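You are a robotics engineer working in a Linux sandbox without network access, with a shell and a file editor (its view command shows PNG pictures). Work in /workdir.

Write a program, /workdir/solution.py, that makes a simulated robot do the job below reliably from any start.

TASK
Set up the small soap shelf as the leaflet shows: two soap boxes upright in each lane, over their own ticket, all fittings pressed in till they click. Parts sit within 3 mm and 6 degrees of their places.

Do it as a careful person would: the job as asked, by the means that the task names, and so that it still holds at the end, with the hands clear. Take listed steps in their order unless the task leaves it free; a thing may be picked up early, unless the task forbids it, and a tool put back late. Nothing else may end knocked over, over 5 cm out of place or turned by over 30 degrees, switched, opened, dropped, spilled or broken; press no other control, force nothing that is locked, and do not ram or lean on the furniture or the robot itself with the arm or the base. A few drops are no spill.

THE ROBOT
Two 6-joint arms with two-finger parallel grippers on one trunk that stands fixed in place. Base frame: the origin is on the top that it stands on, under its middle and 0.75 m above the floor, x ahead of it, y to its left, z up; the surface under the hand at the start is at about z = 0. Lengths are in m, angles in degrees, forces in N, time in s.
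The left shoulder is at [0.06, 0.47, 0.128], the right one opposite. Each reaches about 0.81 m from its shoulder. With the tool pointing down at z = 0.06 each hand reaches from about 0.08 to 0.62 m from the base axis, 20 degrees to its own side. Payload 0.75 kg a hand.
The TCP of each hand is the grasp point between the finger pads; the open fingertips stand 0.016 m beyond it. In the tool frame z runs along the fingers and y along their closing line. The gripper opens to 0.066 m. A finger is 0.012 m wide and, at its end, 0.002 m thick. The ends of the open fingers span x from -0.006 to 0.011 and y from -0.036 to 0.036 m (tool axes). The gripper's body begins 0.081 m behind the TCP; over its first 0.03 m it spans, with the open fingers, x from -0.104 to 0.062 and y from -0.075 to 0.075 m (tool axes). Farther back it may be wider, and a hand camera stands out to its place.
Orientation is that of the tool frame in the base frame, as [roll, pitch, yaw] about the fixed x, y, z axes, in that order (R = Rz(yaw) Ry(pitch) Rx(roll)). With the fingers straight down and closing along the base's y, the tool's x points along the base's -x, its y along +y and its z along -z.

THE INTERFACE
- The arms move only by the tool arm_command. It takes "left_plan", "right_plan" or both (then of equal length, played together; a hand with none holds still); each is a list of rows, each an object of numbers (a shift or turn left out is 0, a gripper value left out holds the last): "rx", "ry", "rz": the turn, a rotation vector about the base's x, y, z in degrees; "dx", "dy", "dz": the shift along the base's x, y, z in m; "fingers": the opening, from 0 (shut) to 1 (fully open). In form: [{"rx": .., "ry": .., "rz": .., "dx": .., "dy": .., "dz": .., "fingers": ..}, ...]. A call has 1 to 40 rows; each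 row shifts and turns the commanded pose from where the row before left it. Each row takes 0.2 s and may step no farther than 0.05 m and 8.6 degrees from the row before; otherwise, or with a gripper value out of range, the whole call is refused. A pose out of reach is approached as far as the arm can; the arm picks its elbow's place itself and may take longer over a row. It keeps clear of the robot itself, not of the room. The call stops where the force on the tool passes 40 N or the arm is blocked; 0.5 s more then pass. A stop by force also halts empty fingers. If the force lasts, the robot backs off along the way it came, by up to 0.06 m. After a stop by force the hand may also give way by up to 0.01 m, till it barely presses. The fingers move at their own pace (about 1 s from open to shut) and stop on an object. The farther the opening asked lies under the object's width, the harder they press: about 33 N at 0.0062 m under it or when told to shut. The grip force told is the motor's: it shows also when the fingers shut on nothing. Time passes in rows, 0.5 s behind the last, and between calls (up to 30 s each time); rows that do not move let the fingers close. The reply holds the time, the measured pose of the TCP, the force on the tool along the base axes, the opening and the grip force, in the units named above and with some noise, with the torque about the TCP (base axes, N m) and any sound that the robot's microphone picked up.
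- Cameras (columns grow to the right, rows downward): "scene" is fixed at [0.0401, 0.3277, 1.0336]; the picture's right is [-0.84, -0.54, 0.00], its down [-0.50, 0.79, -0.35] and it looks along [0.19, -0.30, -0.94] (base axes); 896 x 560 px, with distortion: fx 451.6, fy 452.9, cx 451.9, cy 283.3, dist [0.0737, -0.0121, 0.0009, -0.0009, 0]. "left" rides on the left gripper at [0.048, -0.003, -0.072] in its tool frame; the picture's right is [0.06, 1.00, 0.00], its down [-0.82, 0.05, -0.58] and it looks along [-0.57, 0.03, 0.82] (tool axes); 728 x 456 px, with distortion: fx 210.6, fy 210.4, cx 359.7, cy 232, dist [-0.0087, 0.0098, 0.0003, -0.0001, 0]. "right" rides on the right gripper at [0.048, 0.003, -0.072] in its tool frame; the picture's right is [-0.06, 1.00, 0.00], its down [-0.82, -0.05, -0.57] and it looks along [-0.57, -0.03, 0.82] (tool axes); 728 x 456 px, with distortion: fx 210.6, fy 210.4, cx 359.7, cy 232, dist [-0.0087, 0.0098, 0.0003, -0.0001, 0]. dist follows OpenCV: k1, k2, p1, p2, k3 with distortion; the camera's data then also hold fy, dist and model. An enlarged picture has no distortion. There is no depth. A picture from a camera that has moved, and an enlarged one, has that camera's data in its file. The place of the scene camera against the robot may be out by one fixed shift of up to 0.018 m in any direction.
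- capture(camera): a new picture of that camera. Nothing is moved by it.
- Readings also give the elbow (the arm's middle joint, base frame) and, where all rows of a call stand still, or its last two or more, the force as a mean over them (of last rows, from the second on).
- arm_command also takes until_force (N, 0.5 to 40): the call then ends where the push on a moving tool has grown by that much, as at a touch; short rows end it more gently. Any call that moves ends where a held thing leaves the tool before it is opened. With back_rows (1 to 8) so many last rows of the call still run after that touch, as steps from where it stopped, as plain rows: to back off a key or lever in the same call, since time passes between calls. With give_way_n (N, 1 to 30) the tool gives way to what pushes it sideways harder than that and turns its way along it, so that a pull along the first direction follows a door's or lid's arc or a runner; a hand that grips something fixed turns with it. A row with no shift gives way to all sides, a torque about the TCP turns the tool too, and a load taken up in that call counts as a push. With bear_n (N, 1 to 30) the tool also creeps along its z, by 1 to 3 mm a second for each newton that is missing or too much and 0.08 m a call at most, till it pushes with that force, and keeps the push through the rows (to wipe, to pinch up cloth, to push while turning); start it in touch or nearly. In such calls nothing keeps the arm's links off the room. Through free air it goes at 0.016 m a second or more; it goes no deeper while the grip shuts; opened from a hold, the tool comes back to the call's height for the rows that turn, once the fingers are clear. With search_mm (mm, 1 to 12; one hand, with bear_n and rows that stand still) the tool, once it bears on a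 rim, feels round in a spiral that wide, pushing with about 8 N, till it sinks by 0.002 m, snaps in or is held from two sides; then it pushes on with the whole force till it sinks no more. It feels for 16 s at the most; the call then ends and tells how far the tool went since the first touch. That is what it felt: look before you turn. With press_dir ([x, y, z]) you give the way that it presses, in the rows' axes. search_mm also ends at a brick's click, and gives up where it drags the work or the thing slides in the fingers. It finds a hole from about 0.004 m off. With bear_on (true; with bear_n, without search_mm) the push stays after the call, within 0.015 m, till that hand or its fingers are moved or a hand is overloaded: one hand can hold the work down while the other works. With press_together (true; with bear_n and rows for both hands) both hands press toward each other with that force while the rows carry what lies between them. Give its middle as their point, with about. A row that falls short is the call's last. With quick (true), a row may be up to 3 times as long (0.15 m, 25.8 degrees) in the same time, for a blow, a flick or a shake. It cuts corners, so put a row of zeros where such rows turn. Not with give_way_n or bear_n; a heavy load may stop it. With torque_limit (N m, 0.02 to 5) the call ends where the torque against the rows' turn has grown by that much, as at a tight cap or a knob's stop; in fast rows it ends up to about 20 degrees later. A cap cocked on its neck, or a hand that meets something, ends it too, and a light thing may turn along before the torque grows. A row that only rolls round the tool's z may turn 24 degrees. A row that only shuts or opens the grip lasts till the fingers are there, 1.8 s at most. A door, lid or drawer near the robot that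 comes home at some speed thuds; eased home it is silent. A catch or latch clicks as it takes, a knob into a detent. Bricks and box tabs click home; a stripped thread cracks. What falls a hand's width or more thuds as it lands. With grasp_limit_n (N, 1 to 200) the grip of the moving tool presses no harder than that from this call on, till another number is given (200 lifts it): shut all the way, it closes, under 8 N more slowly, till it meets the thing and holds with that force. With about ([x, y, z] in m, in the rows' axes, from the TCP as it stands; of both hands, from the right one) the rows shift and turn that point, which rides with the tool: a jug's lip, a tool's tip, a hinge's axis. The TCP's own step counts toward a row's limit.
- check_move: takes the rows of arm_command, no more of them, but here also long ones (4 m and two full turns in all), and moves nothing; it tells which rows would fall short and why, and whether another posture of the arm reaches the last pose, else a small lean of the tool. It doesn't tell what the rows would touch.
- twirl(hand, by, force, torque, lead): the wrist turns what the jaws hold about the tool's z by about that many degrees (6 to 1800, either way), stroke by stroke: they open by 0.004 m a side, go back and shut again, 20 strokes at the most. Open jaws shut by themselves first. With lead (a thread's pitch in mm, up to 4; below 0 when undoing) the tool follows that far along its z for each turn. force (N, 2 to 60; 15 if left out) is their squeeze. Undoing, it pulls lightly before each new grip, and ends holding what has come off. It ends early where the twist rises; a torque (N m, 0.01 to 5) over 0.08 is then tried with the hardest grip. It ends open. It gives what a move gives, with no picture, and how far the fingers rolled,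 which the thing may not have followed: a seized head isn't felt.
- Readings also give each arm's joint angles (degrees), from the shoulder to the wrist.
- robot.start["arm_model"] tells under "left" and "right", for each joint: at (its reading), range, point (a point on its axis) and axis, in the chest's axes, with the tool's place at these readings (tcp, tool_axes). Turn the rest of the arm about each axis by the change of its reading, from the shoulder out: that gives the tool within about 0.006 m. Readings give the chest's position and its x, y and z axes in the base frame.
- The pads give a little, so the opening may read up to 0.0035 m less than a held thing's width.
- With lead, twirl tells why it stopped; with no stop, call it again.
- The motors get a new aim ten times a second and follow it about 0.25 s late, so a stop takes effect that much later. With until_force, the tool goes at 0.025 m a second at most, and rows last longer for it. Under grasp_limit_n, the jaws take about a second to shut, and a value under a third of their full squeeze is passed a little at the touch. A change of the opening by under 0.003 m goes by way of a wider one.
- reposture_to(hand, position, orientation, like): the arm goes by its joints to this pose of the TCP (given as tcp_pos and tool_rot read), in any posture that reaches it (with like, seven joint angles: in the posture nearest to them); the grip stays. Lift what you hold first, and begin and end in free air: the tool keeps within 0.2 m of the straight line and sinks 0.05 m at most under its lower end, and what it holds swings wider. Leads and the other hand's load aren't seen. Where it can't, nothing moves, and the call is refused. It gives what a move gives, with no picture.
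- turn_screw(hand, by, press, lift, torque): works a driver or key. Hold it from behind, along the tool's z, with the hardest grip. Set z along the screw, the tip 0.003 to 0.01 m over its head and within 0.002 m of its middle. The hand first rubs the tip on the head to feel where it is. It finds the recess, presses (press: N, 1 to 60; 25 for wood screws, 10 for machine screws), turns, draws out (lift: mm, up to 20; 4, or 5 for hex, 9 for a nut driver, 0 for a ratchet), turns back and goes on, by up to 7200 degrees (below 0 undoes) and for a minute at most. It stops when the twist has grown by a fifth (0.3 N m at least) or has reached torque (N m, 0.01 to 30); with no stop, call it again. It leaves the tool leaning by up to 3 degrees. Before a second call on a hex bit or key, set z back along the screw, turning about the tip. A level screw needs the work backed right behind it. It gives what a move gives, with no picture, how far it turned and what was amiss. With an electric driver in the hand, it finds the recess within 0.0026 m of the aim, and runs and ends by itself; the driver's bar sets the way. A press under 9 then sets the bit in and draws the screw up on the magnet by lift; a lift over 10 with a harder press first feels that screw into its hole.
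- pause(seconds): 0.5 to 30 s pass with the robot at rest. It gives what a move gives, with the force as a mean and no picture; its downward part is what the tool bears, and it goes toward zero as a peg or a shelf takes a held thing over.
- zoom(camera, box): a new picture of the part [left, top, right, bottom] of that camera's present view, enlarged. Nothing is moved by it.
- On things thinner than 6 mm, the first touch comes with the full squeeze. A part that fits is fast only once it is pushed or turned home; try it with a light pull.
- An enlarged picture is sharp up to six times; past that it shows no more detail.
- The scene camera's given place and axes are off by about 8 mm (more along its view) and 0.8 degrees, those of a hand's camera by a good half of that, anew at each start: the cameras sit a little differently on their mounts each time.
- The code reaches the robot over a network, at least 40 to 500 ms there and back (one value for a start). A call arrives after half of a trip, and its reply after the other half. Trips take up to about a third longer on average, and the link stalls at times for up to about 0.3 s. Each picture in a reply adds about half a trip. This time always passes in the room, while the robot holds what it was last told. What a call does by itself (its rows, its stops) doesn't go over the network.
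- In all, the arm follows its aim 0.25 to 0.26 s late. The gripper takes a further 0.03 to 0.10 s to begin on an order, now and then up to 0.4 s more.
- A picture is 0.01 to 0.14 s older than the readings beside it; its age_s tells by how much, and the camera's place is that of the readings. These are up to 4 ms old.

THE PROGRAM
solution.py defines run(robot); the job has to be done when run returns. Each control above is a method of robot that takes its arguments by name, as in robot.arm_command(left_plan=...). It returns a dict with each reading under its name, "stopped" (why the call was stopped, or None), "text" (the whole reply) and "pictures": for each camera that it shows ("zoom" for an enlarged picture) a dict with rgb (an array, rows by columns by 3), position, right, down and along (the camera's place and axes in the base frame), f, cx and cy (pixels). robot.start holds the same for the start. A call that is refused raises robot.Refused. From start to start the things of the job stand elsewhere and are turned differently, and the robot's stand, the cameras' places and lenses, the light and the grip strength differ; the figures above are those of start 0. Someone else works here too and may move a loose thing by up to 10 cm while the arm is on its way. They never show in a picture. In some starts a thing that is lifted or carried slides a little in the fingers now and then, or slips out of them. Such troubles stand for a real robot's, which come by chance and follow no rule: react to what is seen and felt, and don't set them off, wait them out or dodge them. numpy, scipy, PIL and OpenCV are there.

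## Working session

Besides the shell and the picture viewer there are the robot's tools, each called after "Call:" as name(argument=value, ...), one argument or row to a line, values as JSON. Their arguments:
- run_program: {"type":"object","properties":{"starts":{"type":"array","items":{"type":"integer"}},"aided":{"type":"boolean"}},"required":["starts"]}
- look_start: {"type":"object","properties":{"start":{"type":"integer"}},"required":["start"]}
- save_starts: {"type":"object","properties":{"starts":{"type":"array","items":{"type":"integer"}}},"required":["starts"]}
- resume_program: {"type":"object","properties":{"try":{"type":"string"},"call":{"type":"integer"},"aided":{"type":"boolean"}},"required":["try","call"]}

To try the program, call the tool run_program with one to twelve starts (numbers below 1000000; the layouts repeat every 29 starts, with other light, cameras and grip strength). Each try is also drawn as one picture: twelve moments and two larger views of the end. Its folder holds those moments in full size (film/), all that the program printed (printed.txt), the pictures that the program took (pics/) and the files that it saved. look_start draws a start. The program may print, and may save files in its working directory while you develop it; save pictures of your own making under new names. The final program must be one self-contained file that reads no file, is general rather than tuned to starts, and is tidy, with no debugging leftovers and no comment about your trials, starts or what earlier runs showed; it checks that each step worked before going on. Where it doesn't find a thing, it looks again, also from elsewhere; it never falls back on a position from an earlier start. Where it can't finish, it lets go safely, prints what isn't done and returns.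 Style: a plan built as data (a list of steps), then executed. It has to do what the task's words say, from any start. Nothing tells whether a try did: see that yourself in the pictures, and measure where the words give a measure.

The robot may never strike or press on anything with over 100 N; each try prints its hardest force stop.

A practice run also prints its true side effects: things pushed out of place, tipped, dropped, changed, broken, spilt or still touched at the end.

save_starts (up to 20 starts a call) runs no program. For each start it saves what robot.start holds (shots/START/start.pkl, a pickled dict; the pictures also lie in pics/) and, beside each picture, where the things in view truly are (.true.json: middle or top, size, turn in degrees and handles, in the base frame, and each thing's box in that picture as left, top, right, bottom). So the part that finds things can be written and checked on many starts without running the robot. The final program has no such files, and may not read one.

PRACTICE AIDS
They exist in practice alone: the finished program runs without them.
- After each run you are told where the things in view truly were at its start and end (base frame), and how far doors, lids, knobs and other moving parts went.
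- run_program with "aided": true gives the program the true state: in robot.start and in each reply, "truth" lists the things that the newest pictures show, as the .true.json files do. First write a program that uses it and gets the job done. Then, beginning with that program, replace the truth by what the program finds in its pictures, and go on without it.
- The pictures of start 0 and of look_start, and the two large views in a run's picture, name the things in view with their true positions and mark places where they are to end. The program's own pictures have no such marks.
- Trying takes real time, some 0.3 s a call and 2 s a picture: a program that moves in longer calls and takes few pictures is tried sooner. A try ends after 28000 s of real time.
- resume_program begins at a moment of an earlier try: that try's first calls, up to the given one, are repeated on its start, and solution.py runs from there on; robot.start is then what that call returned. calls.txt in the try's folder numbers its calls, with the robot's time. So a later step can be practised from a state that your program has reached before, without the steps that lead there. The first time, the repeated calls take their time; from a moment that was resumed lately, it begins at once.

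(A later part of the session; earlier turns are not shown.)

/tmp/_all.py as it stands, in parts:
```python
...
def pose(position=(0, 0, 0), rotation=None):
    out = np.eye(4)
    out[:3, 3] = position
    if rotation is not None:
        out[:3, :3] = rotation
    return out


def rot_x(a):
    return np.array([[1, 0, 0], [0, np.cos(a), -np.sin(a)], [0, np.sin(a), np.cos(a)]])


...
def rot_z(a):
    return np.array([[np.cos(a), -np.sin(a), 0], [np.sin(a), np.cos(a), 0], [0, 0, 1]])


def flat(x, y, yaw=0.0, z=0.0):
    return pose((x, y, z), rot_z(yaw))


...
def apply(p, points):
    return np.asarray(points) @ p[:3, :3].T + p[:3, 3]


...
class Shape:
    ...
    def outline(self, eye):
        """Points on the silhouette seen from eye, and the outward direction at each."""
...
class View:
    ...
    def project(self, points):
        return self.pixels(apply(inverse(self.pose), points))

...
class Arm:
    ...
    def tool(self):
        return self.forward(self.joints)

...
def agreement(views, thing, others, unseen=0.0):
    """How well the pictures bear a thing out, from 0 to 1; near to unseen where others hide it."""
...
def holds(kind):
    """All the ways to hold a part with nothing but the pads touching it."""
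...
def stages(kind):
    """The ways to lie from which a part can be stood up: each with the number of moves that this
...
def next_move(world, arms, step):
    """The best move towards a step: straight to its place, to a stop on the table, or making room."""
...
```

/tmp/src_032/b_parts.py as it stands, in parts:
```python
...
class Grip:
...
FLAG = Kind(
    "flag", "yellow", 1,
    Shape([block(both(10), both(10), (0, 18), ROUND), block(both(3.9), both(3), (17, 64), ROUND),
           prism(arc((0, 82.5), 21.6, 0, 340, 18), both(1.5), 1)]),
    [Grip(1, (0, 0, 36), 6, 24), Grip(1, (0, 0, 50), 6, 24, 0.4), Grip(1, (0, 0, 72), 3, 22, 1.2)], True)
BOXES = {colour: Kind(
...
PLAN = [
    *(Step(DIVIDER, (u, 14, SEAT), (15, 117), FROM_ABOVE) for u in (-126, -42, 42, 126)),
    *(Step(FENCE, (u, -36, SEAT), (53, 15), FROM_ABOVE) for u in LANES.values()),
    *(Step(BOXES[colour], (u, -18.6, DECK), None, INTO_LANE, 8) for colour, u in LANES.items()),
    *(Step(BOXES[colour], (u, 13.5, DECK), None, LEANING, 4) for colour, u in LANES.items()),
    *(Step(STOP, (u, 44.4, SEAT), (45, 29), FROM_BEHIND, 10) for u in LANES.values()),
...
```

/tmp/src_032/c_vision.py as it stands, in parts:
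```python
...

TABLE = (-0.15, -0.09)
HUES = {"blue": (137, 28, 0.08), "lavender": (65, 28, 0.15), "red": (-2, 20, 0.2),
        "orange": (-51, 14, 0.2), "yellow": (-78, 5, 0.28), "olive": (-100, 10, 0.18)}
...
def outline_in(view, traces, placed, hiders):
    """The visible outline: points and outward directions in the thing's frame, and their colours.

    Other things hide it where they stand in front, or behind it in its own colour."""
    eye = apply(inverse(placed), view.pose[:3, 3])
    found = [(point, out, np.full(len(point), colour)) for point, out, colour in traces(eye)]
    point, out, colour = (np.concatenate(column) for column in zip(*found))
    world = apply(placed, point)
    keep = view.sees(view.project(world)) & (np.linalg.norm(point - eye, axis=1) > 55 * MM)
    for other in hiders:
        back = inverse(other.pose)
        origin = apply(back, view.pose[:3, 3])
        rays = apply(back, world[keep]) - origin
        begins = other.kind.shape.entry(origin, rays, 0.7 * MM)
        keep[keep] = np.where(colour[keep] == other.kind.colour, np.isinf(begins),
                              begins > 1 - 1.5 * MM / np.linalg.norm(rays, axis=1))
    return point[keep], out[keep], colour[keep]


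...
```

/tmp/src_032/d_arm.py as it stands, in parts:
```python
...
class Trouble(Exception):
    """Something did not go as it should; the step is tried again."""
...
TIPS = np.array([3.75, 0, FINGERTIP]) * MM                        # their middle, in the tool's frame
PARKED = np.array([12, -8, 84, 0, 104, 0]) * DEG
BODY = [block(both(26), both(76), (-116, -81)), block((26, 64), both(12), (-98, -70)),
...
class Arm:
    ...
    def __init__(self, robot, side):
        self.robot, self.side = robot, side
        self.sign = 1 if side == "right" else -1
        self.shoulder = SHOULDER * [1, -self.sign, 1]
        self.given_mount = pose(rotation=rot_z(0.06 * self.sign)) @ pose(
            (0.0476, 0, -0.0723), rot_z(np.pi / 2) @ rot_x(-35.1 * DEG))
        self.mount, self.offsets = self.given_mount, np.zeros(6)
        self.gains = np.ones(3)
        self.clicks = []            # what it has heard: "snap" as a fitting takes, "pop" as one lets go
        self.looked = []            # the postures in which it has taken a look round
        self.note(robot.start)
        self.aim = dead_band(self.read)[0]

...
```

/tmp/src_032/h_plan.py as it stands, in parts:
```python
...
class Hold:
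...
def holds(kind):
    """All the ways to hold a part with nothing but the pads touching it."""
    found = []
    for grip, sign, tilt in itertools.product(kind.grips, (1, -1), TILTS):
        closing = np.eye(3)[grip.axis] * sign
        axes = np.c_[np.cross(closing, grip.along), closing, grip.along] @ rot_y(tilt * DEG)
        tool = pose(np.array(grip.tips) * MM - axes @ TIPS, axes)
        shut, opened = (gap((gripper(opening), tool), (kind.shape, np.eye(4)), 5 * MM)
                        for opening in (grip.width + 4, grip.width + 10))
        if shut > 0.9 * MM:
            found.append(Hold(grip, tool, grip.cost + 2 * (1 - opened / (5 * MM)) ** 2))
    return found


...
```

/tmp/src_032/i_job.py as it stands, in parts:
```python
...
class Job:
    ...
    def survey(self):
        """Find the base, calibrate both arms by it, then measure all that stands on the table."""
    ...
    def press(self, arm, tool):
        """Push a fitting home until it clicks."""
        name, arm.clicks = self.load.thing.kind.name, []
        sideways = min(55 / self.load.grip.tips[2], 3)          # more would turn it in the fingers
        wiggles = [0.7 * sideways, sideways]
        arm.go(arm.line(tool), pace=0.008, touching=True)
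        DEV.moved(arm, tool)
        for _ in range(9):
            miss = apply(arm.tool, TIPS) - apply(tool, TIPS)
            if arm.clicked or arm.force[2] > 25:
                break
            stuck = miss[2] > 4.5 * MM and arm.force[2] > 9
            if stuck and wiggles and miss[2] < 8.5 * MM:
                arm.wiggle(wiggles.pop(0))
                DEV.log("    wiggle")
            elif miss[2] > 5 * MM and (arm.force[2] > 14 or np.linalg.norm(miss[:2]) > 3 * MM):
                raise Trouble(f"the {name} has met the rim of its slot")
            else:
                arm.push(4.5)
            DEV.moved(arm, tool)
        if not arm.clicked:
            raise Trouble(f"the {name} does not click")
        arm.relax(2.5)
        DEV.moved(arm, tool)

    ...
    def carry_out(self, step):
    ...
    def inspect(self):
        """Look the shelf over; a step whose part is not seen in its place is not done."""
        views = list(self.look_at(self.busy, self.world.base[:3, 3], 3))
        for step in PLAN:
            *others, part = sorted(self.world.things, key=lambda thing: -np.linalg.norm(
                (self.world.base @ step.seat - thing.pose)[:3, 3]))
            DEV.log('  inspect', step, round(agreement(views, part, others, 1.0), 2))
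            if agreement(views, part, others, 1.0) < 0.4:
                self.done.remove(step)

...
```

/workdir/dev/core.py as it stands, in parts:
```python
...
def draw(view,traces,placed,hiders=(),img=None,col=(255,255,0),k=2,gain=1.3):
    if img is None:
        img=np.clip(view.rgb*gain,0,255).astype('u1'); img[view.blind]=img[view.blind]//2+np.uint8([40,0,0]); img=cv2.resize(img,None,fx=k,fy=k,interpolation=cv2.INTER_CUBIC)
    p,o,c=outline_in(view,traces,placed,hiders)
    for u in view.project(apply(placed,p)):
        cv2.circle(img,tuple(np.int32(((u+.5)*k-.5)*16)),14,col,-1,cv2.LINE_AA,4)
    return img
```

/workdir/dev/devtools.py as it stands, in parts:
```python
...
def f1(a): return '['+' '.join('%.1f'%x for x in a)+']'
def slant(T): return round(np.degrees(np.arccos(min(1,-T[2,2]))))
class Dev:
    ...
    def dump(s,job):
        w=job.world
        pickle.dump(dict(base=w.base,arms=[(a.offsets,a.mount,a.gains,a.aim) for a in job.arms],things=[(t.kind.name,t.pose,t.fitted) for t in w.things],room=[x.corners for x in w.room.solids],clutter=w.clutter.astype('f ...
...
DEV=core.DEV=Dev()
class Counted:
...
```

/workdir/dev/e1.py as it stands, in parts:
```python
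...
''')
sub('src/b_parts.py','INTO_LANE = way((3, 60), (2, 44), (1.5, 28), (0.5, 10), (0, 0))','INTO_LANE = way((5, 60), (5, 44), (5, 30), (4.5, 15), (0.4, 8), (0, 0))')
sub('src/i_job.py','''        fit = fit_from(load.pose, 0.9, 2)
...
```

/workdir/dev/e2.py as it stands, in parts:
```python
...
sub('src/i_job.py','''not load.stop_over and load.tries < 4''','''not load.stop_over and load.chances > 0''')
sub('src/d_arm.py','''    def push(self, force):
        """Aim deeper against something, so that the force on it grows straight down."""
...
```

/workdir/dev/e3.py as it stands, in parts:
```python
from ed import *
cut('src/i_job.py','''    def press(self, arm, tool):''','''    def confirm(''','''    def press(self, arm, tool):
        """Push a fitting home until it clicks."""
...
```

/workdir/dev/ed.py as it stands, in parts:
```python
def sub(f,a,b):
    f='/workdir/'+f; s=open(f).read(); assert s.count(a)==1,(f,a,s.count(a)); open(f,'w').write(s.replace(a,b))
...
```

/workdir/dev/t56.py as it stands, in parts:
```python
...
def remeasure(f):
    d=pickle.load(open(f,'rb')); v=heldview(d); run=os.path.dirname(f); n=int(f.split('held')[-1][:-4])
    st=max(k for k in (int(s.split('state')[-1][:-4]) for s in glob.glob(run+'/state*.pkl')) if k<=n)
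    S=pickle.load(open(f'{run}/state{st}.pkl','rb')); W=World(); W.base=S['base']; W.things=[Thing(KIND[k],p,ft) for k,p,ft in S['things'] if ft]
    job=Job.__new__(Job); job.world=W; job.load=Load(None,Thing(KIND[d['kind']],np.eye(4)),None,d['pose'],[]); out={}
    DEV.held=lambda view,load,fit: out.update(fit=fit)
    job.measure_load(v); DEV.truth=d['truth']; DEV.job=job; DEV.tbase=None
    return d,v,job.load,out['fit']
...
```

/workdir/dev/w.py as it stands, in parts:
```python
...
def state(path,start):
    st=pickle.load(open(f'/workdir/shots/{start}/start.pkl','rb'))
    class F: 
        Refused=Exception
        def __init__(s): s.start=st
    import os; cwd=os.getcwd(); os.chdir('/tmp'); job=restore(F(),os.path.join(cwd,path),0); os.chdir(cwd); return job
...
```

View /workdir/runs/032_start11/film.png

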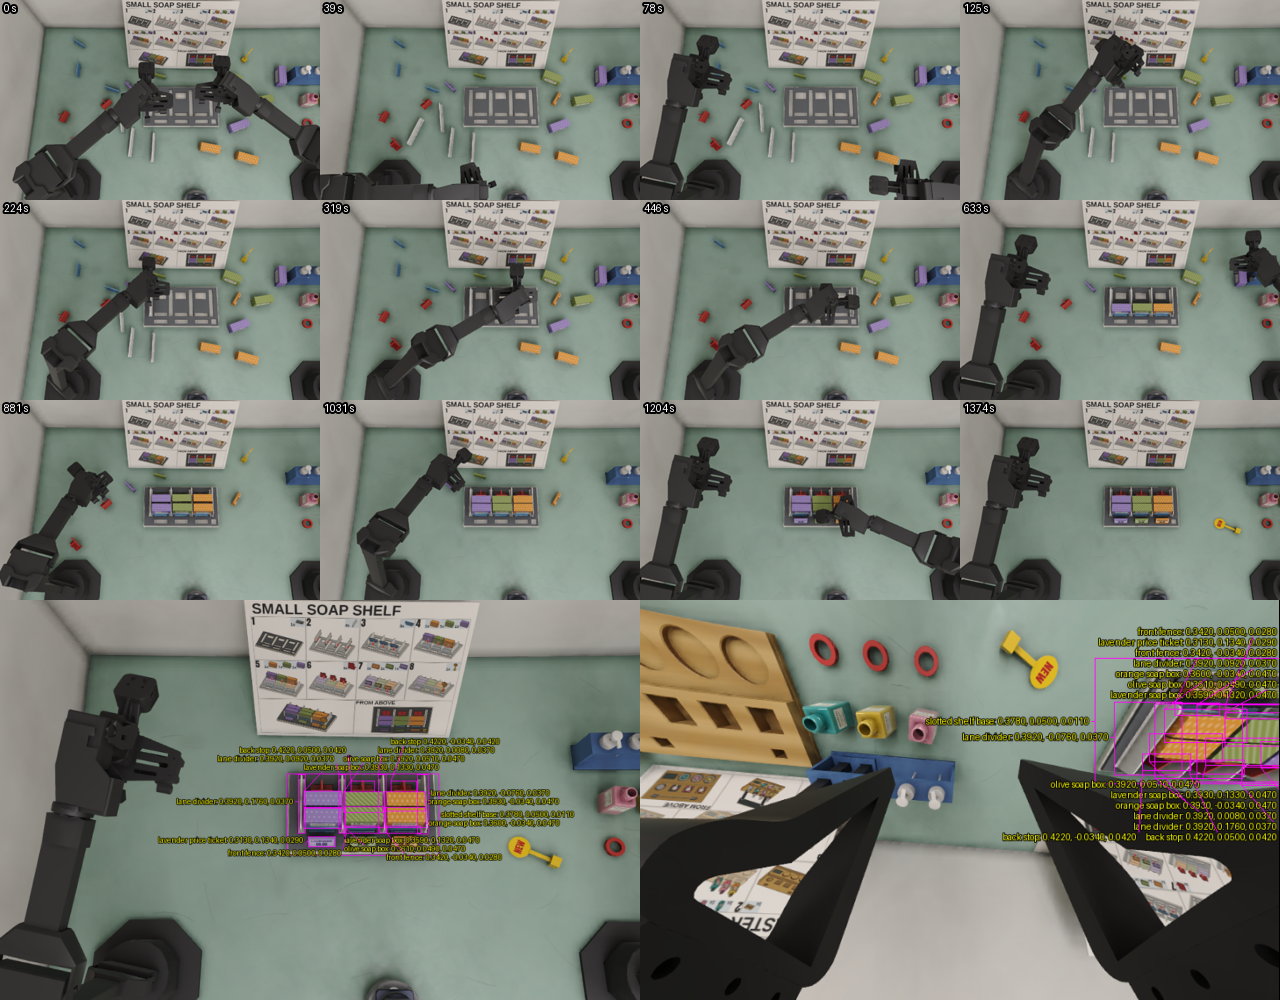

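```bash
cd /workdir/dev; cat > t59.py <<'EOF'
from t56 import *
ims=[]
for f in sys.argv[1:]:
    d,v,load,fit=remeasure(f); im=draw(v,load.thing.kind.traces,fit.pose,k=3,col=(255,0,0)); c=v.project(apply(v.tool,TIPS))
    im=cv2.getRectSubPix(im,(330,640),tuple(map(float,c*3))); cv2.putText(im,f[8:]+str(d['grip'][1]),(2,14),0,.42,(255,255,255)); ims.append(im)
cv2.imwrite('m.png',np.hstack(ims)[:,:,::-1])
EOF
ls ../runs/032_start11/held6*; python3 t59.py $(ls ../runs/032_start11/held6* | head -5); grep -h -A14 '^#.*the flag' ../runs/032_start1[245]/log.txt | cut -c1-150
```

```text
../runs/032_start11/held604.pkl
../runs/032_start11/held607.pkl
../runs/032_start11/held626.pkl
../runs/032_start11/held635.pkl
../runs/032_start11/held653.pkl
#23 call 523 t=686 the flag at 134, -65 mm on the base right final from [576.4 -279.7 51.9] tips (0, 0, 36) slant 5/5
  seen 0.89 118 [-0.8 -0.2 -0.0 0.4 -0.4 1.6] | no truth
    at [0.7 0.4 -3.6] [-0.2 -0.2 0.0] F [-1.5 3.4 1.9] 
    at [-0.5 1.6 4.8] [0.2 0.2 -0.0] F [-0.5 2.4 2.0] 
    at [1.6 0.7 -0.7] [-0.1 -0.0 -0.1] F [-2.0 3.4 2.8] 
    at [-0.3 -1.3 -1.8] [-0.0 0.0 -0.0] F [-0.8 2.6 2.2] 
  gripped 4.7 of 6 F 33.6
  held 0.68 52 [0.4 0.4 -0.1 1.3 -0.4 -0.5] open 4.7 | no truth
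  base 0.80 330 [0.0 -0.5 -0.8 -0.3 0.2 0.0]
    at [0.6 0.7 -1.3] [-0.0 0.2 0.2] F [-1.8 0.9 1.8] 
    at [0.3 0.6 0.2] [-0.0 -0.0 -0.2] F [-1.9 1.1 2.0] 
    >> call 538 arm_command  : snap
    at [0.6 -0.0 3.3] [-0.0 -0.0 -0.2] F [0.8 0.8 11.0] 
    at [0.6 0.1 3.3] [-0.0 -0.0 -0.2] F [-2.2 2.1 14.4] 
    at [0.5 0.2 3.5] [0.1 0.1 -0.1] F [-0.0 0.2 -0.3] released
--
#23 call 513 t=981 the flag at 134, -65 mm on the base right final from [602.3 -319.0 51.9] tips (0, 0, 36) slant 10/10
  seen 0.93 107 [-0.2 0.6 -0.0 0.0 0.3 -0.8] | no truth
    at [-1.1 -1.1 0.4] [-0.3 -0.1 0.2] F [0.7 -4.0 1.1] 
    at [0.2 0.3 0.3] [-0.0 0.0 -0.2] F [-1.1 2.5 1.7] 
    at [0.1 0.8 1.9] [0.1 0.1 -0.2] F [-0.9 2.4 2.4] 
  gripped 4.9 of 6 F 33.1
  held 0.42 33 [1.2 -0.1 0.2 -1.3 -1.6 -0.8] open 4.9 | no truth
  base 0.83 466 [0.5 -0.0 -0.1 -0.0 0.0 0.1]
    at [-0.5 0.5 -0.9] [-0.2 0.1 -0.3] F [-1.2 1.0 2.8] 
    at [0.6 -0.6 -0.8] [-0.2 0.1 -0.1] F [-1.8 1.0 2.4] 
    at [-0.6 -0.7 1.1] [0.1 -0.2 -0.1] F [-1.1 -1.0 2.5] 
    >> call 527 arm_command  : snap
    at [-0.6 -0.5 0.0] [0.2 -0.2 0.1] F [-1.3 1.8 12.8] 
    at [-0.6 -0.5 0.0] [0.2 -0.2 0.1] F [-0.2 0.9 8.3] 
    at [-0.5 -0.3 0.3] [0.3 -0.3 0.1] F [1.3 0.1 -0.6] released
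--
#23 call 495 t=877 the flag at 134, -65 mm on the base right final from [120.3 -314.5 51.9] tips (0, 0, 36) slant 5/5
  seen 0.97 127 [-0.8 -0.1 -0.0 -0.0 -0.4 4.7] | no truth
    at [1.2 -0.2 0.4] [-0.1 0.2 0.2] F [0.0 0.0 1.1] 
    at [0.7 0.0 0.3] [-0.1 0.3 -0.1] F [0.4 0.1 2.9] 
    at [0.4 -0.8 -0.0] [0.0 -0.0 -0.2] F [0.8 0.1 2.8] 
  gripped 4.8 of 6 F 33.3
  held 0.76 62 [-1.1 0.1 -0.1 0.3 1.0 -0.3] open 4.8 | no truth
  base 0.81 321 [0.7 -0.3 0.0 -0.1 0.1 0.2]
    at [0.3 0.2 1.1] [-0.1 -0.3 0.0] F [-0.6 0.0 2.4] 
    at [-0.1 -0.1 -0.2] [-0.0 0.2 -0.3] F [0.4 0.1 2.2] 
    at [-0.0 0.2 0.6] [-0.1 0.0 0.3] F [0.6 0.3 4.2] 
    >> call 509 arm_command  : snap
    at [0.3 -0.2 -0.2] [-0.1 0.1 0.3] F [-2.4 0.5 15.1] 
    at [-0.0 -0.1 -0.2] [0.0 0.2 0.4] F [-2.7 1.1 14.1] 
    at [-0.0 0.1 -0.2] [0.1 0.2 0.3] F [-2.2 1.3 0.9] released
```

View /workdir/dev/m.png

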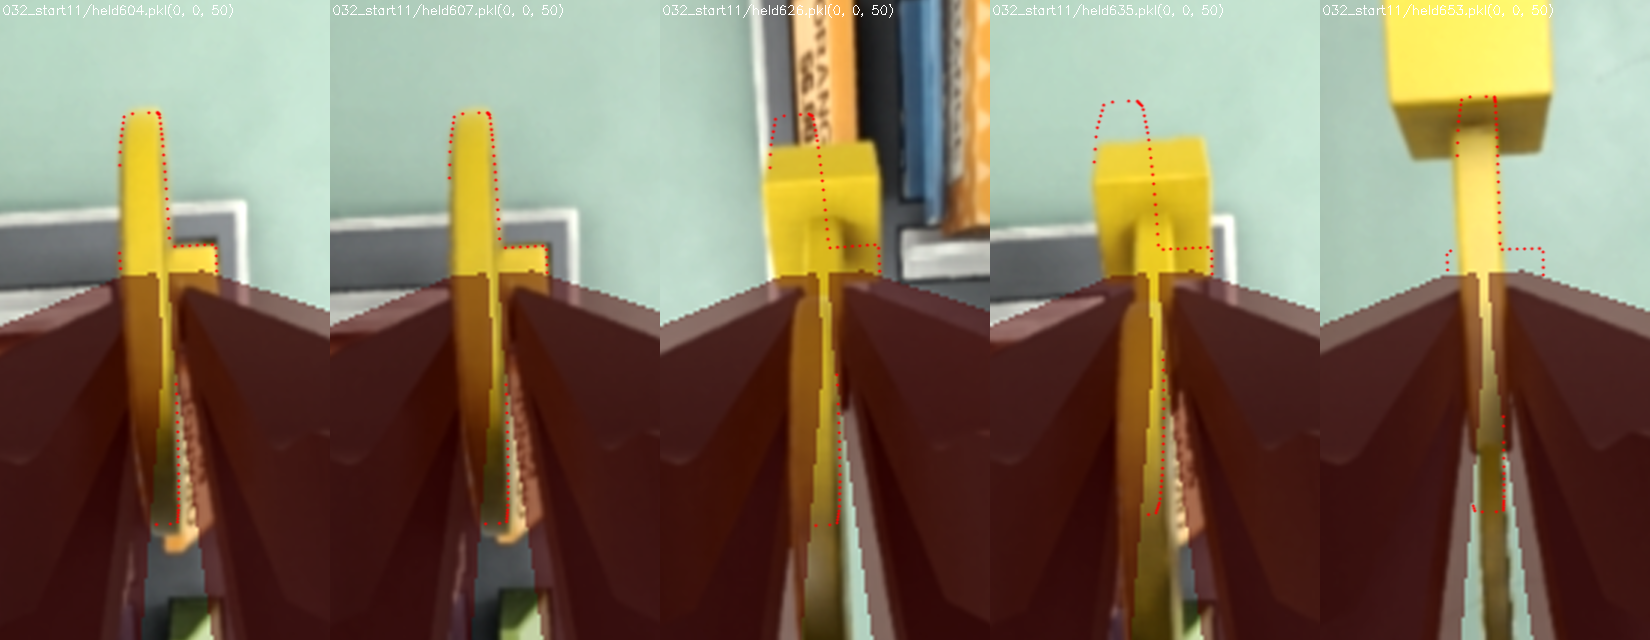

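```bash
cd /workdir/dev; for f in ../runs/0{18,19,30,32}_*/log.txt; do grep inspect $f | awk '{printf "%s ", $NF}'; echo; done | grep .; cat > e4.py <<'EOF'
from ed import *
sub('src/b_parts.py','''    [Grip(1, (0, 0, 36), 6, 24), Grip(1, (0, 0, 50), 6, 24, 0.4), Grip(1, (0, 0, 72), 3, 22, 1.2)], True)''',
'''    [Grip(1, (0, 0, 24), 6, 22), Grip(1, (0, 0, 36), 6, 24, 2.5), Grip(1, (0, 0, 50), 6, 24, 4),
     Grip(0, (0, 0, 10), 20, 38, 3)], True)''')
EOF
python3 e4.py; cat > t60.py <<'EOF'
from w import *
job=state('../runs/032_start11/state594.pkl',11); W=job.world; arm=job.arms[1]
for h in holds(FLAG):
    cam=h.tool@arm.mount; p,o=FLAG.shape.outline(cam[:3,3]); d=np.linalg.norm(p-cam[:3,3],axis=1)
    print(h.grip.axis,h.grip.tips,f1(h.tool[:3,2]),slant(h.tool),round(h.cost,1),(d>.055).sum(),((d>.055)&(p[:,2]<.0185)).sum())
print([(f1(r[2,:3]),m,len(c)) for r,m,c in stages(FLAG)],[f1(r[2,:3]) for r in FLAG.shape.rests])
m=next_move(W,job.arms,PLAN[-1]); print(m.arm.side,m.hold.grip,m.step,slant(m.take[-1]))
EOF
python3 t60.py | awk 'NR%2==1 || NR>60'
```

```text
0.84 0.82 0.85 0.66 0.85 0.71 0.72 0.93 1.0 0.96 0.98 0.94 0.97 0.95 0.89 0.82 0.92 0.81 0.85 0.69 
0.91 0.88 0.83 0.73 0.98 0.97 0.97 1.0 1.0 0.98 0.93 0.82 0.76 0.94 0.92 0.9 0.97 0.83 0.98 0.86 
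0.58 0.87 0.85 0.86 0.91 0.93 0.93 0.93 0.99 0.94 0.99 0.99 1.0 0.97 0.97 0.98 0.93 0.8 0.94 0.91 
0.87 0.75 0.81 0.87 0.96 0.9 0.9 1.0 0.95 1.0 0.49 0.94 0.95 0.97 0.98 0.96 0.98 0.78 0.94 0.85 
0.68 0.83 0.88 0.85 0.98 0.98 0.96 0.91 0.98 0.92 0.99 0.93 0.98 0.97 0.97 0.98 0.99 0.87 0.96 0.91 
0.77 0.87 0.85 0.95 0.97 0.92 0.93 0.87 0.85 0.86 0.93 0.97 0.99 0.96 0.98 0.98 0.96 0.78 0.95 0.87 
0.73 0.84 0.79 0.74 0.89 0.94 0.96 0.91 1.0 0.99 0.97 1.0 0.96 0.94 0.97 0.97 0.93 0.86 0.96 0.9 
0.81 0.77 0.79 0.92 0.97 1.0 0.98 0.88 0.83 0.95 0.99 0.95 0.99 0.98 0.95 0.98 0.94 0.73 0.87 0.82 
0.86 0.83 0.76 0.99 0.97 0.94 0.95 0.91 0.98 1.0 0.91 1.0 1.0 0.98 0.98 0.97 0.95 0.73 0.88 0.73 
0.82 0.81 0.76 0.9 0.98 0.97 0.97 0.89 0.96 0.94 0.93 1.0 0.65 0.93 0.97 0.97 0.96 0.81 0.97 0.87 
0.45 0.56 0.49 0.36 0.98 0.97 0.99 0.99 0.95 0.99 0.91 0.95 0.99 0.98 0.94 0.96 0.9 0.81 0.95 0.89 
1 (0, 0, 24) [0.9 0.0 -0.3] 70 1.3 178 47
1 (0, 0, 24) [0.8 0.0 -0.6] 50 0.9 204 72
1 (0, 0, 24) [0.5 0.0 -0.9] 30 0.4 205 72
1 (0, 0, 24) [0.3 0.0 -1.0] 15 0.1 173 72
1 (0, 0, 24) [0.1 0.0 -1.0] 5 0.0 141 71
1 (0, 0, 24) [-0.1 0.0 -1.0] 5 0.0 107 62
1 (0, 0, 24) [-0.3 0.0 -1.0] 15 0.1 48 26
1 (0, 0, 24) [-0.5 0.0 -0.9] 30 0.4 41 23
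1 (0, 0, 24) [-0.8 0.0 -0.6] 50 0.8 121 68
1 (0, 0, 24) [-0.9 0.0 -0.3] 70 1.2 182 72
1 (0, 0, 24) [-0.9 0.0 -0.5] 60 1.0 204 72
1 (0, 0, 24) [-0.6 0.0 -0.8] 40 0.5 209 72
1 (0, 0, 24) [-0.3 0.0 -0.9] 20 0.2 183 72
1 (0, 0, 24) [-0.2 0.0 -1.0] 10 0.0 153 72
1 (0, 0, 24) [0.0 0.0 -1.0] 0 0.0 125 70
1 (0, 0, 24) [0.2 0.0 -1.0] 10 0.0 69 34
1 (0, 0, 24) [0.3 0.0 -0.9] 20 0.1 42 23
1 (0, 0, 24) [0.6 0.0 -0.8] 40 0.5 64 31
1 (0, 0, 24) [0.9 0.0 -0.5] 60 1.0 150 71
1 (0, 0, 36) [1.0 0.0 -0.0] 90 2.5 196 73
1 (0, 0, 36) [0.9 0.0 -0.3] 70 2.5 201 69
1 (0, 0, 36) [0.8 0.0 -0.6] 50 2.5 204 72
1 (0, 0, 36) [0.5 0.0 -0.9] 30 2.5 207 72
1 (0, 0, 36) [0.3 0.0 -1.0] 15 2.5 166 72
1 (0, 0, 36) [0.1 0.0 -1.0] 5 2.5 141 71
1 (0, 0, 36) [-0.1 0.0 -1.0] 5 2.5 112 65
1 (0, 0, 36) [-0.3 0.0 -1.0] 15 2.5 62 25
1 (0, 0, 36) [-0.5 0.0 -0.9] 30 2.5 61 23
1 (0, 0, 36) [-0.8 0.0 -0.6] 50 2.5 123 68
1 (0, 0, 36) [-0.9 0.0 -0.3] 70 2.5 182 72
1 (0, 0, 36) [-1.0 0.0 -0.0] 90 2.5 206 72
1 (0, 0, 36) [-1.0 0.0 -0.0] 90 2.5 196 73
1 (0, 0, 36) [-1.0 0.0 -0.2] 80 2.5 176 47
1 (0, 0, 36) [-0.9 0.0 -0.3] 70 2.5 201 69
1 (0, 0, 36) [-0.9 0.0 -0.5] 60 2.5 204 72
1 (0, 0, 36) [-0.8 0.0 -0.6] 50 2.5 204 72
1 (0, 0, 36) [-0.6 0.0 -0.8] 40 2.5 205 72
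1 (0, 0, 36) [-0.5 0.0 -0.9] 30 2.5 207 72
1 (0, 0, 36) [-0.3 0.0 -0.9] 20 2.5 185 72
1 (0, 0, 36) [-0.3 0.0 -1.0] 15 2.5 166 72
1 (0, 0, 36) [-0.2 0.0 -1.0] 10 2.5 154 72
1 (0, 0, 36) [-0.1 0.0 -1.0] 5 2.5 141 71
1 (0, 0, 36) [0.0 0.0 -1.0] 0 2.5 123 68
1 (0, 0, 36) [0.1 0.0 -1.0] 5 2.5 112 65
1 (0, 0, 36) [0.2 0.0 -1.0] 10 2.5 71 32
1 (0, 0, 36) [0.3 0.0 -1.0] 15 2.5 62 25
1 (0, 0, 36) [0.3 0.0 -0.9] 20 2.5 61 23
1 (0, 0, 36) [0.5 0.0 -0.9] 30 2.5 61 23
1 (0, 0, 36) [0.6 0.0 -0.8] 40 2.5 65 27
1 (0, 0, 36) [0.8 0.0 -0.6] 50 2.5 123 68
1 (0, 0, 36) [0.9 0.0 -0.5] 60 2.5 150 71
1 (0, 0, 36) [0.9 0.0 -0.3] 70 2.5 182 72
1 (0, 0, 36) [1.0 0.0 -0.2] 80 2.5 207 72
1 (0, 0, 36) [1.0 0.0 -0.0] 90 2.5 206 72
1 (0, 0, 50) [1.0 0.0 -0.0] 90 4.0 175 47
1 (0, 0, 50) [1.0 0.0 -0.2] 80 4.0 203 72
1 (0, 0, 50) [0.9 0.0 -0.3] 70 4.0 204 72
1 (0, 0, 50) [0.9 0.0 -0.5] 60 4.0 204 72
1 (0, 0, 50) [0.8 0.0 -0.6] 50 4.0 206 72
1 (0, 0, 50) [0.6 0.0 -0.8] 40 4.0 208 72
1 (0, 0, 50) [0.5 0.0 -0.9] 30 4.0 204 72
1 (0, 0, 50) [0.3 0.0 -0.9] 20 4.0 189 72
1 (0, 0, 50) [0.3 0.0 -1.0] 15 4.0 174 72
1 (0, 0, 50) [0.2 0.0 -1.0] 10 4.0 160 71
1 (0, 0, 50) [0.1 0.0 -1.0] 5 4.0 139 70
1 (0, 0, 50) [0.0 0.0 -1.0] 0 4.0 126 68
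1 (0, 0, 50) [-0.1 0.0 -1.0] 5 4.0 119 68
1 (0, 0, 50) [-0.2 0.0 -1.0] 10 4.0 107 51
1 (0, 0, 50) [-0.3 0.0 -1.0] 15 4.0 102 45
1 (0, 0, 50) [-0.3 0.0 -0.9] 20 4.0 89 30
1 (0, 0, 50) [-0.5 0.0 -0.9] 30 4.0 88 29
1 (0, 0, 50) [-0.6 0.0 -0.8] 40 4.0 108 51
1 (0, 0, 50) [-0.8 0.0 -0.6] 50 4.0 125 68
1 (0, 0, 50) [-0.9 0.0 -0.5] 60 4.0 157 71
1 (0, 0, 50) [-0.9 0.0 -0.3] 70 4.0 188 72
1 (0, 0, 50) [-1.0 0.0 -0.2] 80 4.0 204 72
1 (0, 0, 50) [-1.0 0.0 -0.0] 90 4.0 208 72
1 (0, 0, 50) [-1.0 0.0 -0.0] 90 4.0 175 47
1 (0, 0, 50) [-1.0 0.0 -0.2] 80 4.0 203 72
1 (0, 0, 50) [-0.9 0.0 -0.3] 70 4.0 204 72
1 (0, 0, 50) [-0.9 0.0 -0.5] 60 4.0 204 72
1 (0, 0, 50) [-0.8 0.0 -0.6] 50 4.0 206 72
1 (0, 0, 50) [-0.6 0.0 -0.8] 40 4.0 208 72
1 (0, 0, 50) [-0.5 0.0 -0.9] 30 4.0 204 72
1 (0, 0, 50) [-0.3 0.0 -0.9] 20 4.0 189 72
1 (0, 0, 50) [-0.3 0.0 -1.0] 15 4.0 174 72
1 (0, 0, 50) [-0.2 0.0 -1.0] 10 4.0 160 71
1 (0, 0, 50) [-0.1 0.0 -1.0] 5 4.0 139 70
1 (0, 0, 50) [0.0 0.0 -1.0] 0 4.0 126 68
1 (0, 0, 50) [0.1 0.0 -1.0] 5 4.0 119 68
1 (0, 0, 50) [0.2 0.0 -1.0] 10 4.0 107 51
1 (0, 0, 50) [0.3 0.0 -1.0] 15 4.0 102 45
1 (0, 0, 50) [0.3 0.0 -0.9] 20 4.0 89 30
1 (0, 0, 50) [0.5 0.0 -0.9] 30 4.0 88 29
1 (0, 0, 50) [0.6 0.0 -0.8] 40 4.0 108 51
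1 (0, 0, 50) [0.8 0.0 -0.6] 50 4.0 125 68
1 (0, 0, 50) [0.9 0.0 -0.5] 60 4.0 157 71
1 (0, 0, 50) [0.9 0.0 -0.3] 70 4.0 188 72
1 (0, 0, 50) [1.0 0.0 -0.2] 80 4.0 204 72
1 (0, 0, 50) [1.0 0.0 -0.0] 90 4.0 208 72
0 (0, 0, 10) [0.0 -1.0 -0.0] 90 3.0 206 71
0 (0, 0, 10) [0.0 -1.0 -0.2] 80 3.0 208 71
0 (0, 0, 10) [0.0 -0.9 -0.3] 70 3.0 186 45
0 (0, 0, 10) [0.0 -0.9 -0.5] 60 3.0 188 45
0 (0, 0, 10) [0.0 -0.8 -0.6] 50 3.0 213 70
0 (0, 0, 10) [0.0 -0.6 -0.8] 40 3.0 211 70
0 (0, 0, 10) [0.0 -0.5 -0.9] 30 3.0 203 70
0 (0, 0, 10) [0.0 0.5 -0.9] 30 3.1 30 30
0 (0, 0, 10) [0.0 0.6 -0.8] 40 3.0 72 67
0 (0, 0, 10) [0.0 0.8 -0.6] 50 3.0 95 69
0 (0, 0, 10) [0.0 0.9 -0.5] 60 3.0 194 70
0 (0, 0, 10) [0.0 0.9 -0.3] 70 3.0 201 70
0 (0, 0, 10) [0.0 1.0 -0.2] 80 3.0 203 70
0 (0, 0, 10) [0.0 1.0 -0.0] 90 3.0 210 70
0 (0, 0, 10) [0.0 1.0 -0.0] 90 3.0 206 71
0 (0, 0, 10) [0.0 1.0 -0.2] 80 3.0 208 71
0 (0, 0, 10) [0.0 0.9 -0.3] 70 3.0 186 45
0 (0, 0, 10) [0.0 0.9 -0.5] 60 3.0 188 45
0 (0, 0, 10) [0.0 0.8 -0.6] 50 3.0 213 70
0 (0, 0, 10) [0.0 0.6 -0.8] 40 3.0 211 70
0 (0, 0, 10) [0.0 0.5 -0.9] 30 3.0 203 70
0 (0, 0, 10) [0.0 -0.5 -0.9] 30 3.1 30 30
0 (0, 0, 10) [0.0 -0.6 -0.8] 40 3.0 72 67
0 (0, 0, 10) [0.0 -0.8 -0.6] 50 3.0 95 69
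0 (0, 0, 10) [0.0 -0.9 -0.5] 60 3.0 194 70
0 (0, 0, 10) [0.0 -0.9 -0.3] 70 3.0 201 70
0 (0, 0, 10) [0.0 -1.0 -0.2] 80 3.0 203 70
0 (0, 0, 10) [0.0 -1.0 -0.0] 90 3.0 210 70
[('[0.0 0.0 1.0]', 0, 0), ('[1.0 -0.0 0.1]', 1, 15), ('[-1.0 -0.0 0.1]', 1, 15), ('[0.0 1.0 -0.1]', 1, 1), ('[-0.0 -1.0 -0.1]', 1, 1)] ['[0.0 0.0 1.0]', '[1.0 -0.0 0.1]', '[-1.0 -0.0 0.1]', '[0.0 1.0 -0.1]', '[-0.0 -1.0 -0.1]']
right Grip(axis=1, tips=(0, 0, 24), width=6, opening=22, cost=0.0, along=(0, 0, -1)) the flag at 134, -65 mm on the base 9
```

```bash
cd /workdir/dev; cat > e5.py <<'EOF'
from ed import *
sub('src/d_arm.py','''PARKED = np''','''CAMERA = np.array([47.6, 0, -72.3]) * MM
PARKED = np''')
sub('src/d_arm.py','''        self.given_mount = pose(rotation=rot_z(0.06 * self.sign)) @ pose(
            (0.0476, 0, -0.0723), rot_z(np.pi / 2) @ rot_x(-35.1 * DEG))
''','''        self.given_mount = flat(0, 0, 0.06 * self.sign) @ pose(CAMERA, rot_z(np.pi / 2) @ rot_x(-35.1 * DEG))
''')
sub('src/c_vision.py','''TABLE = (-0.15, -0.09)
''','''NEAREST = 55 * MM           # what is nearer to a camera is no use for measuring
TABLE = (-0.15, -0.09)
''')
sub('src/c_vision.py','''axis=1) > 55 * MM)''','''axis=1) > NEAREST)''')
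sub('src/h_plan.py','''            found.append(Hold(grip, tool, grip.cost + 2 * (1 - opened / (5 * MM)) ** 2))
''','''            eye = apply(tool, CAMERA)
            too_near = np.mean(np.linalg.norm(kind.shape.outline(eye)[0] - eye, axis=1) < NEAREST)
            found.append(Hold(grip, tool, grip.cost + 2 * (1 - opened / (5 * MM)) ** 2 + 6 * too_near ** 2))
''')
sub('src/i_job.py','''            stuck = miss[2] > 4.5 * MM and arm.force[2] > 9
''','''            if np.linalg.norm(miss[:2]) > 5.5 * MM or miss[2] < -7 * MM:
                raise Trouble(f"the {name} gives way instead of going in")
            stuck = miss[2] > 4.5 * MM and arm.force[2] > 9
''')
sub('src/i_job.py','''            if agreement(views, part, others, 1.0) < 0.4:''','''            if agreement(views, part, others, 1.0) < (0.2 if step.slot else 0.35):''')
EOF
python3 e5.py; python3 - <<'EOF'
from w import *
for k in KINDS[2:8]:
    print(k.name,[(h.grip.tips,slant(h.tool),round(h.cost-h.grip.cost,1)) for h in holds(k) if slant(h.tool)<35 and h.grip is k.grips[0]][:12])
EOF
cat > ../solution.py <<'EOF'
import sys; sys.path.insert(0,'/workdir/dev')
from devtools import *
def run(robot):
    job=Job(Counted(robot)); DEV.job=job; job.survey(); DEV.dump(job)
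    try: job.carry_out(PLAN[-1])
    except Trouble as t: print('giving up',t)
    print(len(job.done))
EOF
```

```text
orange box [((0, 0, 30), 30, np.float64(0.0)), ((0, 0, 30), 20, np.float64(0.0)), ((0, 0, 30), 15, np.float64(0.0)), ((0, 0, 30), 10, np.float64(0.0)), ((0, 0, 30), 5, np.float64(0.0)), ((0, 0, 30), 0, np.float64(0.0)), ((0, 0, 30), 5, np.float64(0.0)), ((0, 0, 30), 10, np.float64(0.0)), ((0, 0, 30), 15, np.float64(0.0)), ((0, 0, 30), 20, np.float64(0.0)), ((0, 0, 30), 30, np.float64(0.0)), ((0, 0, 30), 30, np.float64(0.0))]
divider [((0, 0, 18), 30, np.float64(0.0)), ((0, 0, 18), 20, np.float64(0.0)), ((0, 0, 18), 15, np.float64(0.0)), ((0, 0, 18), 10, np.float64(0.0)), ((0, 0, 18), 5, np.float64(0.0)), ((0, 0, 18), 0, np.float64(0.0)), ((0, 0, 18), 5, np.float64(0.0)), ((0, 0, 18), 10, np.float64(0.0)), ((0, 0, 18), 15, np.float64(0.0)), ((0, 0, 18), 20, np.float64(0.0)), ((0, 0, 18), 30, np.float64(0.0)), ((0, 0, 18), 30, np.float64(0.0))]
flag [((0, 0, 24), 30, np.float64(0.4)), ((0, 0, 24), 20, np.float64(0.3)), ((0, 0, 24), 15, np.float64(0.5)), ((0, 0, 24), 10, np.float64(0.7)), ((0, 0, 24), 5, np.float64(0.9)), ((0, 0, 24), 0, np.float64(1.0)), ((0, 0, 24), 5, np.float64(1.1)), ((0, 0, 24), 10, np.float64(1.0)), ((0, 0, 24), 15, np.float64(1.7)), ((0, 0, 24), 20, np.float64(1.9)), ((0, 0, 24), 30, np.float64(3.1)), ((0, 0, 24), 30, np.float64(0.4))]
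back stop [((0, 7.5, 29), 30, np.float64(0.0)), ((0, 7.5, 29), 20, np.float64(0.0)), ((0, 7.5, 29), 15, np.float64(0.0)), ((0, 7.5, 29), 10, np.float64(0.0)), ((0, 7.5, 29), 5, np.float64(0.0)), ((0, 7.5, 29), 0, np.float64(0.4)), ((0, 7.5, 29), 10, np.float64(0.9)), ((0, 7.5, 29), 5, np.float64(0.0)), ((0, 7.5, 29), 0, np.float64(0.0)), ((0, 7.5, 29), 5, np.float64(0.0)), ((0, 7.5, 29), 10, np.float64(0.0)), ((0, 7.5, 29), 15, np.float64(0.0))]
front fence [((0, 0, 11), 30, np.float64(1.1)), ((0, 0, 11), 20, np.float64(0.7)), ((0, 0, 11), 15, np.float64(0.6)), ((0, 0, 11), 10, np.float64(0.4)), ((0, 0, 11), 5, np.float64(0.2)), ((0, 0, 11), 0, np.float64(0.1)), ((0, 0, 11), 5, np.float64(0.2)), ((0, 0, 11), 10, np.float64(0.4)), ((0, 0, 11), 15, np.float64(0.6)), ((0, 0, 11), 20, np.float64(0.6)), ((0, 0, 11), 30, np.float64(1.1)), ((0, 0, 11), 30, np.float64(1.1))]
lavender ticket [((0, 1, 12), 30, np.float64(0.0)), ((0, 1, 12), 20, np.float64(0.0)), ((0, 1, 12), 15, np.float64(0.0)), ((0, 1, 12), 10, np.float64(0.0)), ((0, 1, 12), 5, np.float64(0.0)), ((0, 1, 12), 0, np.float64(0.0)), ((0, 1, 12), 5, np.float64(0.0)), ((0, 1, 12), 10, np.float64(0.0)), ((0, 1, 12), 15, np.float64(0.0)), ((0, 1, 12), 20, np.float64(0.0)), ((0, 1, 12), 30, np.float64(0.0)), ((0, 1, 12), 30, np.float64(0.0))]
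```

Call:
run_program(
  starts=[1,5,6,11,13,17,18,19],
  aided=true,
)

```text
start 1: the simulator could not run this start; take another

start 5: the simulator could not run this start; take another

start 6: the simulator could not run this start; take another

start 11: the simulator could not run this start; take another

start 13: the simulator could not run this start; take another

start 17: the simulator could not run this start; take another

start 18: the simulator could not run this start; take another

start 19: the simulator could not run this start; take another
```

```bash
cd /workdir; ls -lat runs | head -14; df -h /workdir /tmp; free -m; du -sh runs /tmp 2>/dev/null; ps aux --sort=-%mem | head -8 | cut -c1-200
```

```text
total 276
drwxr-xr-x  4 agent agent 4096 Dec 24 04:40 033_start5
drwxr-xr-x  4 agent agent 4096 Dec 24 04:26 033_start6
drwxr-xr-x 69 agent agent 4096 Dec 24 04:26 .
drwxr-xr-x  4 agent agent 4096 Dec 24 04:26 033_start11
drwxr-xr-x  4 agent agent 4096 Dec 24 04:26 033_start13
drwxr-xr-x  4 agent agent 4096 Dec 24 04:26 033_start17
drwxr-xr-x  4 agent agent 4096 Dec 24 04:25 033_start19
drwxr-xr-x  4 agent agent 4096 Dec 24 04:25 033_start18
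drwxr-xr-x  4 agent agent 4096 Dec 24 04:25 033_start1
drwxr-xr-x  4 agent agent 4096 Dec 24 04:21 032_start11
drwxr-xr-x  4 agent agent 4096 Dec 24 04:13 032_start14
drwxr-xr-x  4 agent agent 4096 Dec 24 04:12 032_start12
drwxr-xr-x  4 agent agent 4096 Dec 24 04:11 032_start15
Filesystem      Size  Used Avail Use% Mounted on
/dev/vda        252G  4.7G   77G   6% /
/dev/vda        252G  4.7G   77G   6% /
               total        used        free      shared  buff/cache   available
Mem:            3984         326        3716          13         131        3658
Swap:              0           0           0
2.8G	runs
13M	/tmp
USER       PID %CPU %MEM    VSZ   RSS TTY      STAT START   TIME COMMAND
root         1  0.3  0.3  68448 15212 ?        S<Ll Dec23   2:18 /process_api --firecracker-init --addr 0.0.0.0:2024 --max-ws-buffer-size 32768 --block-local-connections --log-vsock-port 5002 --contro
agent    11248  0.0  0.1   7112  4224 ?        R    04:40   0:00 ps aux --sort=-%mem
agent    11250  0.0  0.0   7696  3380 ?        S    04:40   0:00 cut -c1-200
agent      446  0.0  0.0   6088  3324 ?        Ss   Dec23   0:01 bash /dev/fd/3
agent    11239  0.0  0.0   6088  3316 ?        S    04:40   0:00 bash /dev/fd/3
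agent    11249  0.0  0.0   7696  3188 ?        S    04:40   0:00 head -8
```

```bash
cd /workdir; for d in runs/033_*; do echo $d $(ls $d) $(ls $d/pics | wc -l); tail -n 2 $d/calls.txt 2>/dev/null | cut -c1-150; tail -n 3 $d/printed.txt 2>/dev/null; done; dmesg 2>/dev/null | tail -5
```

```text
runs/033_start1 pics printed.txt rec.pkl solution.py 82
runs/033_start11 pics printed.txt rec.pkl solution.py 82
runs/033_start13 pics printed.txt rec.pkl solution.py 82
runs/033_start17 pics printed.txt rec.pkl solution.py 82
runs/033_start18 pics printed.txt rec.pkl solution.py 82
runs/033_start19 pics printed.txt rec.pkl solution.py 82
runs/033_start5 log.txt pics printed.txt rec.pkl solution.py state81.pkl v01a.jpg 84
runs/033_start6 pics printed.txt rec.pkl solution.py 82
```

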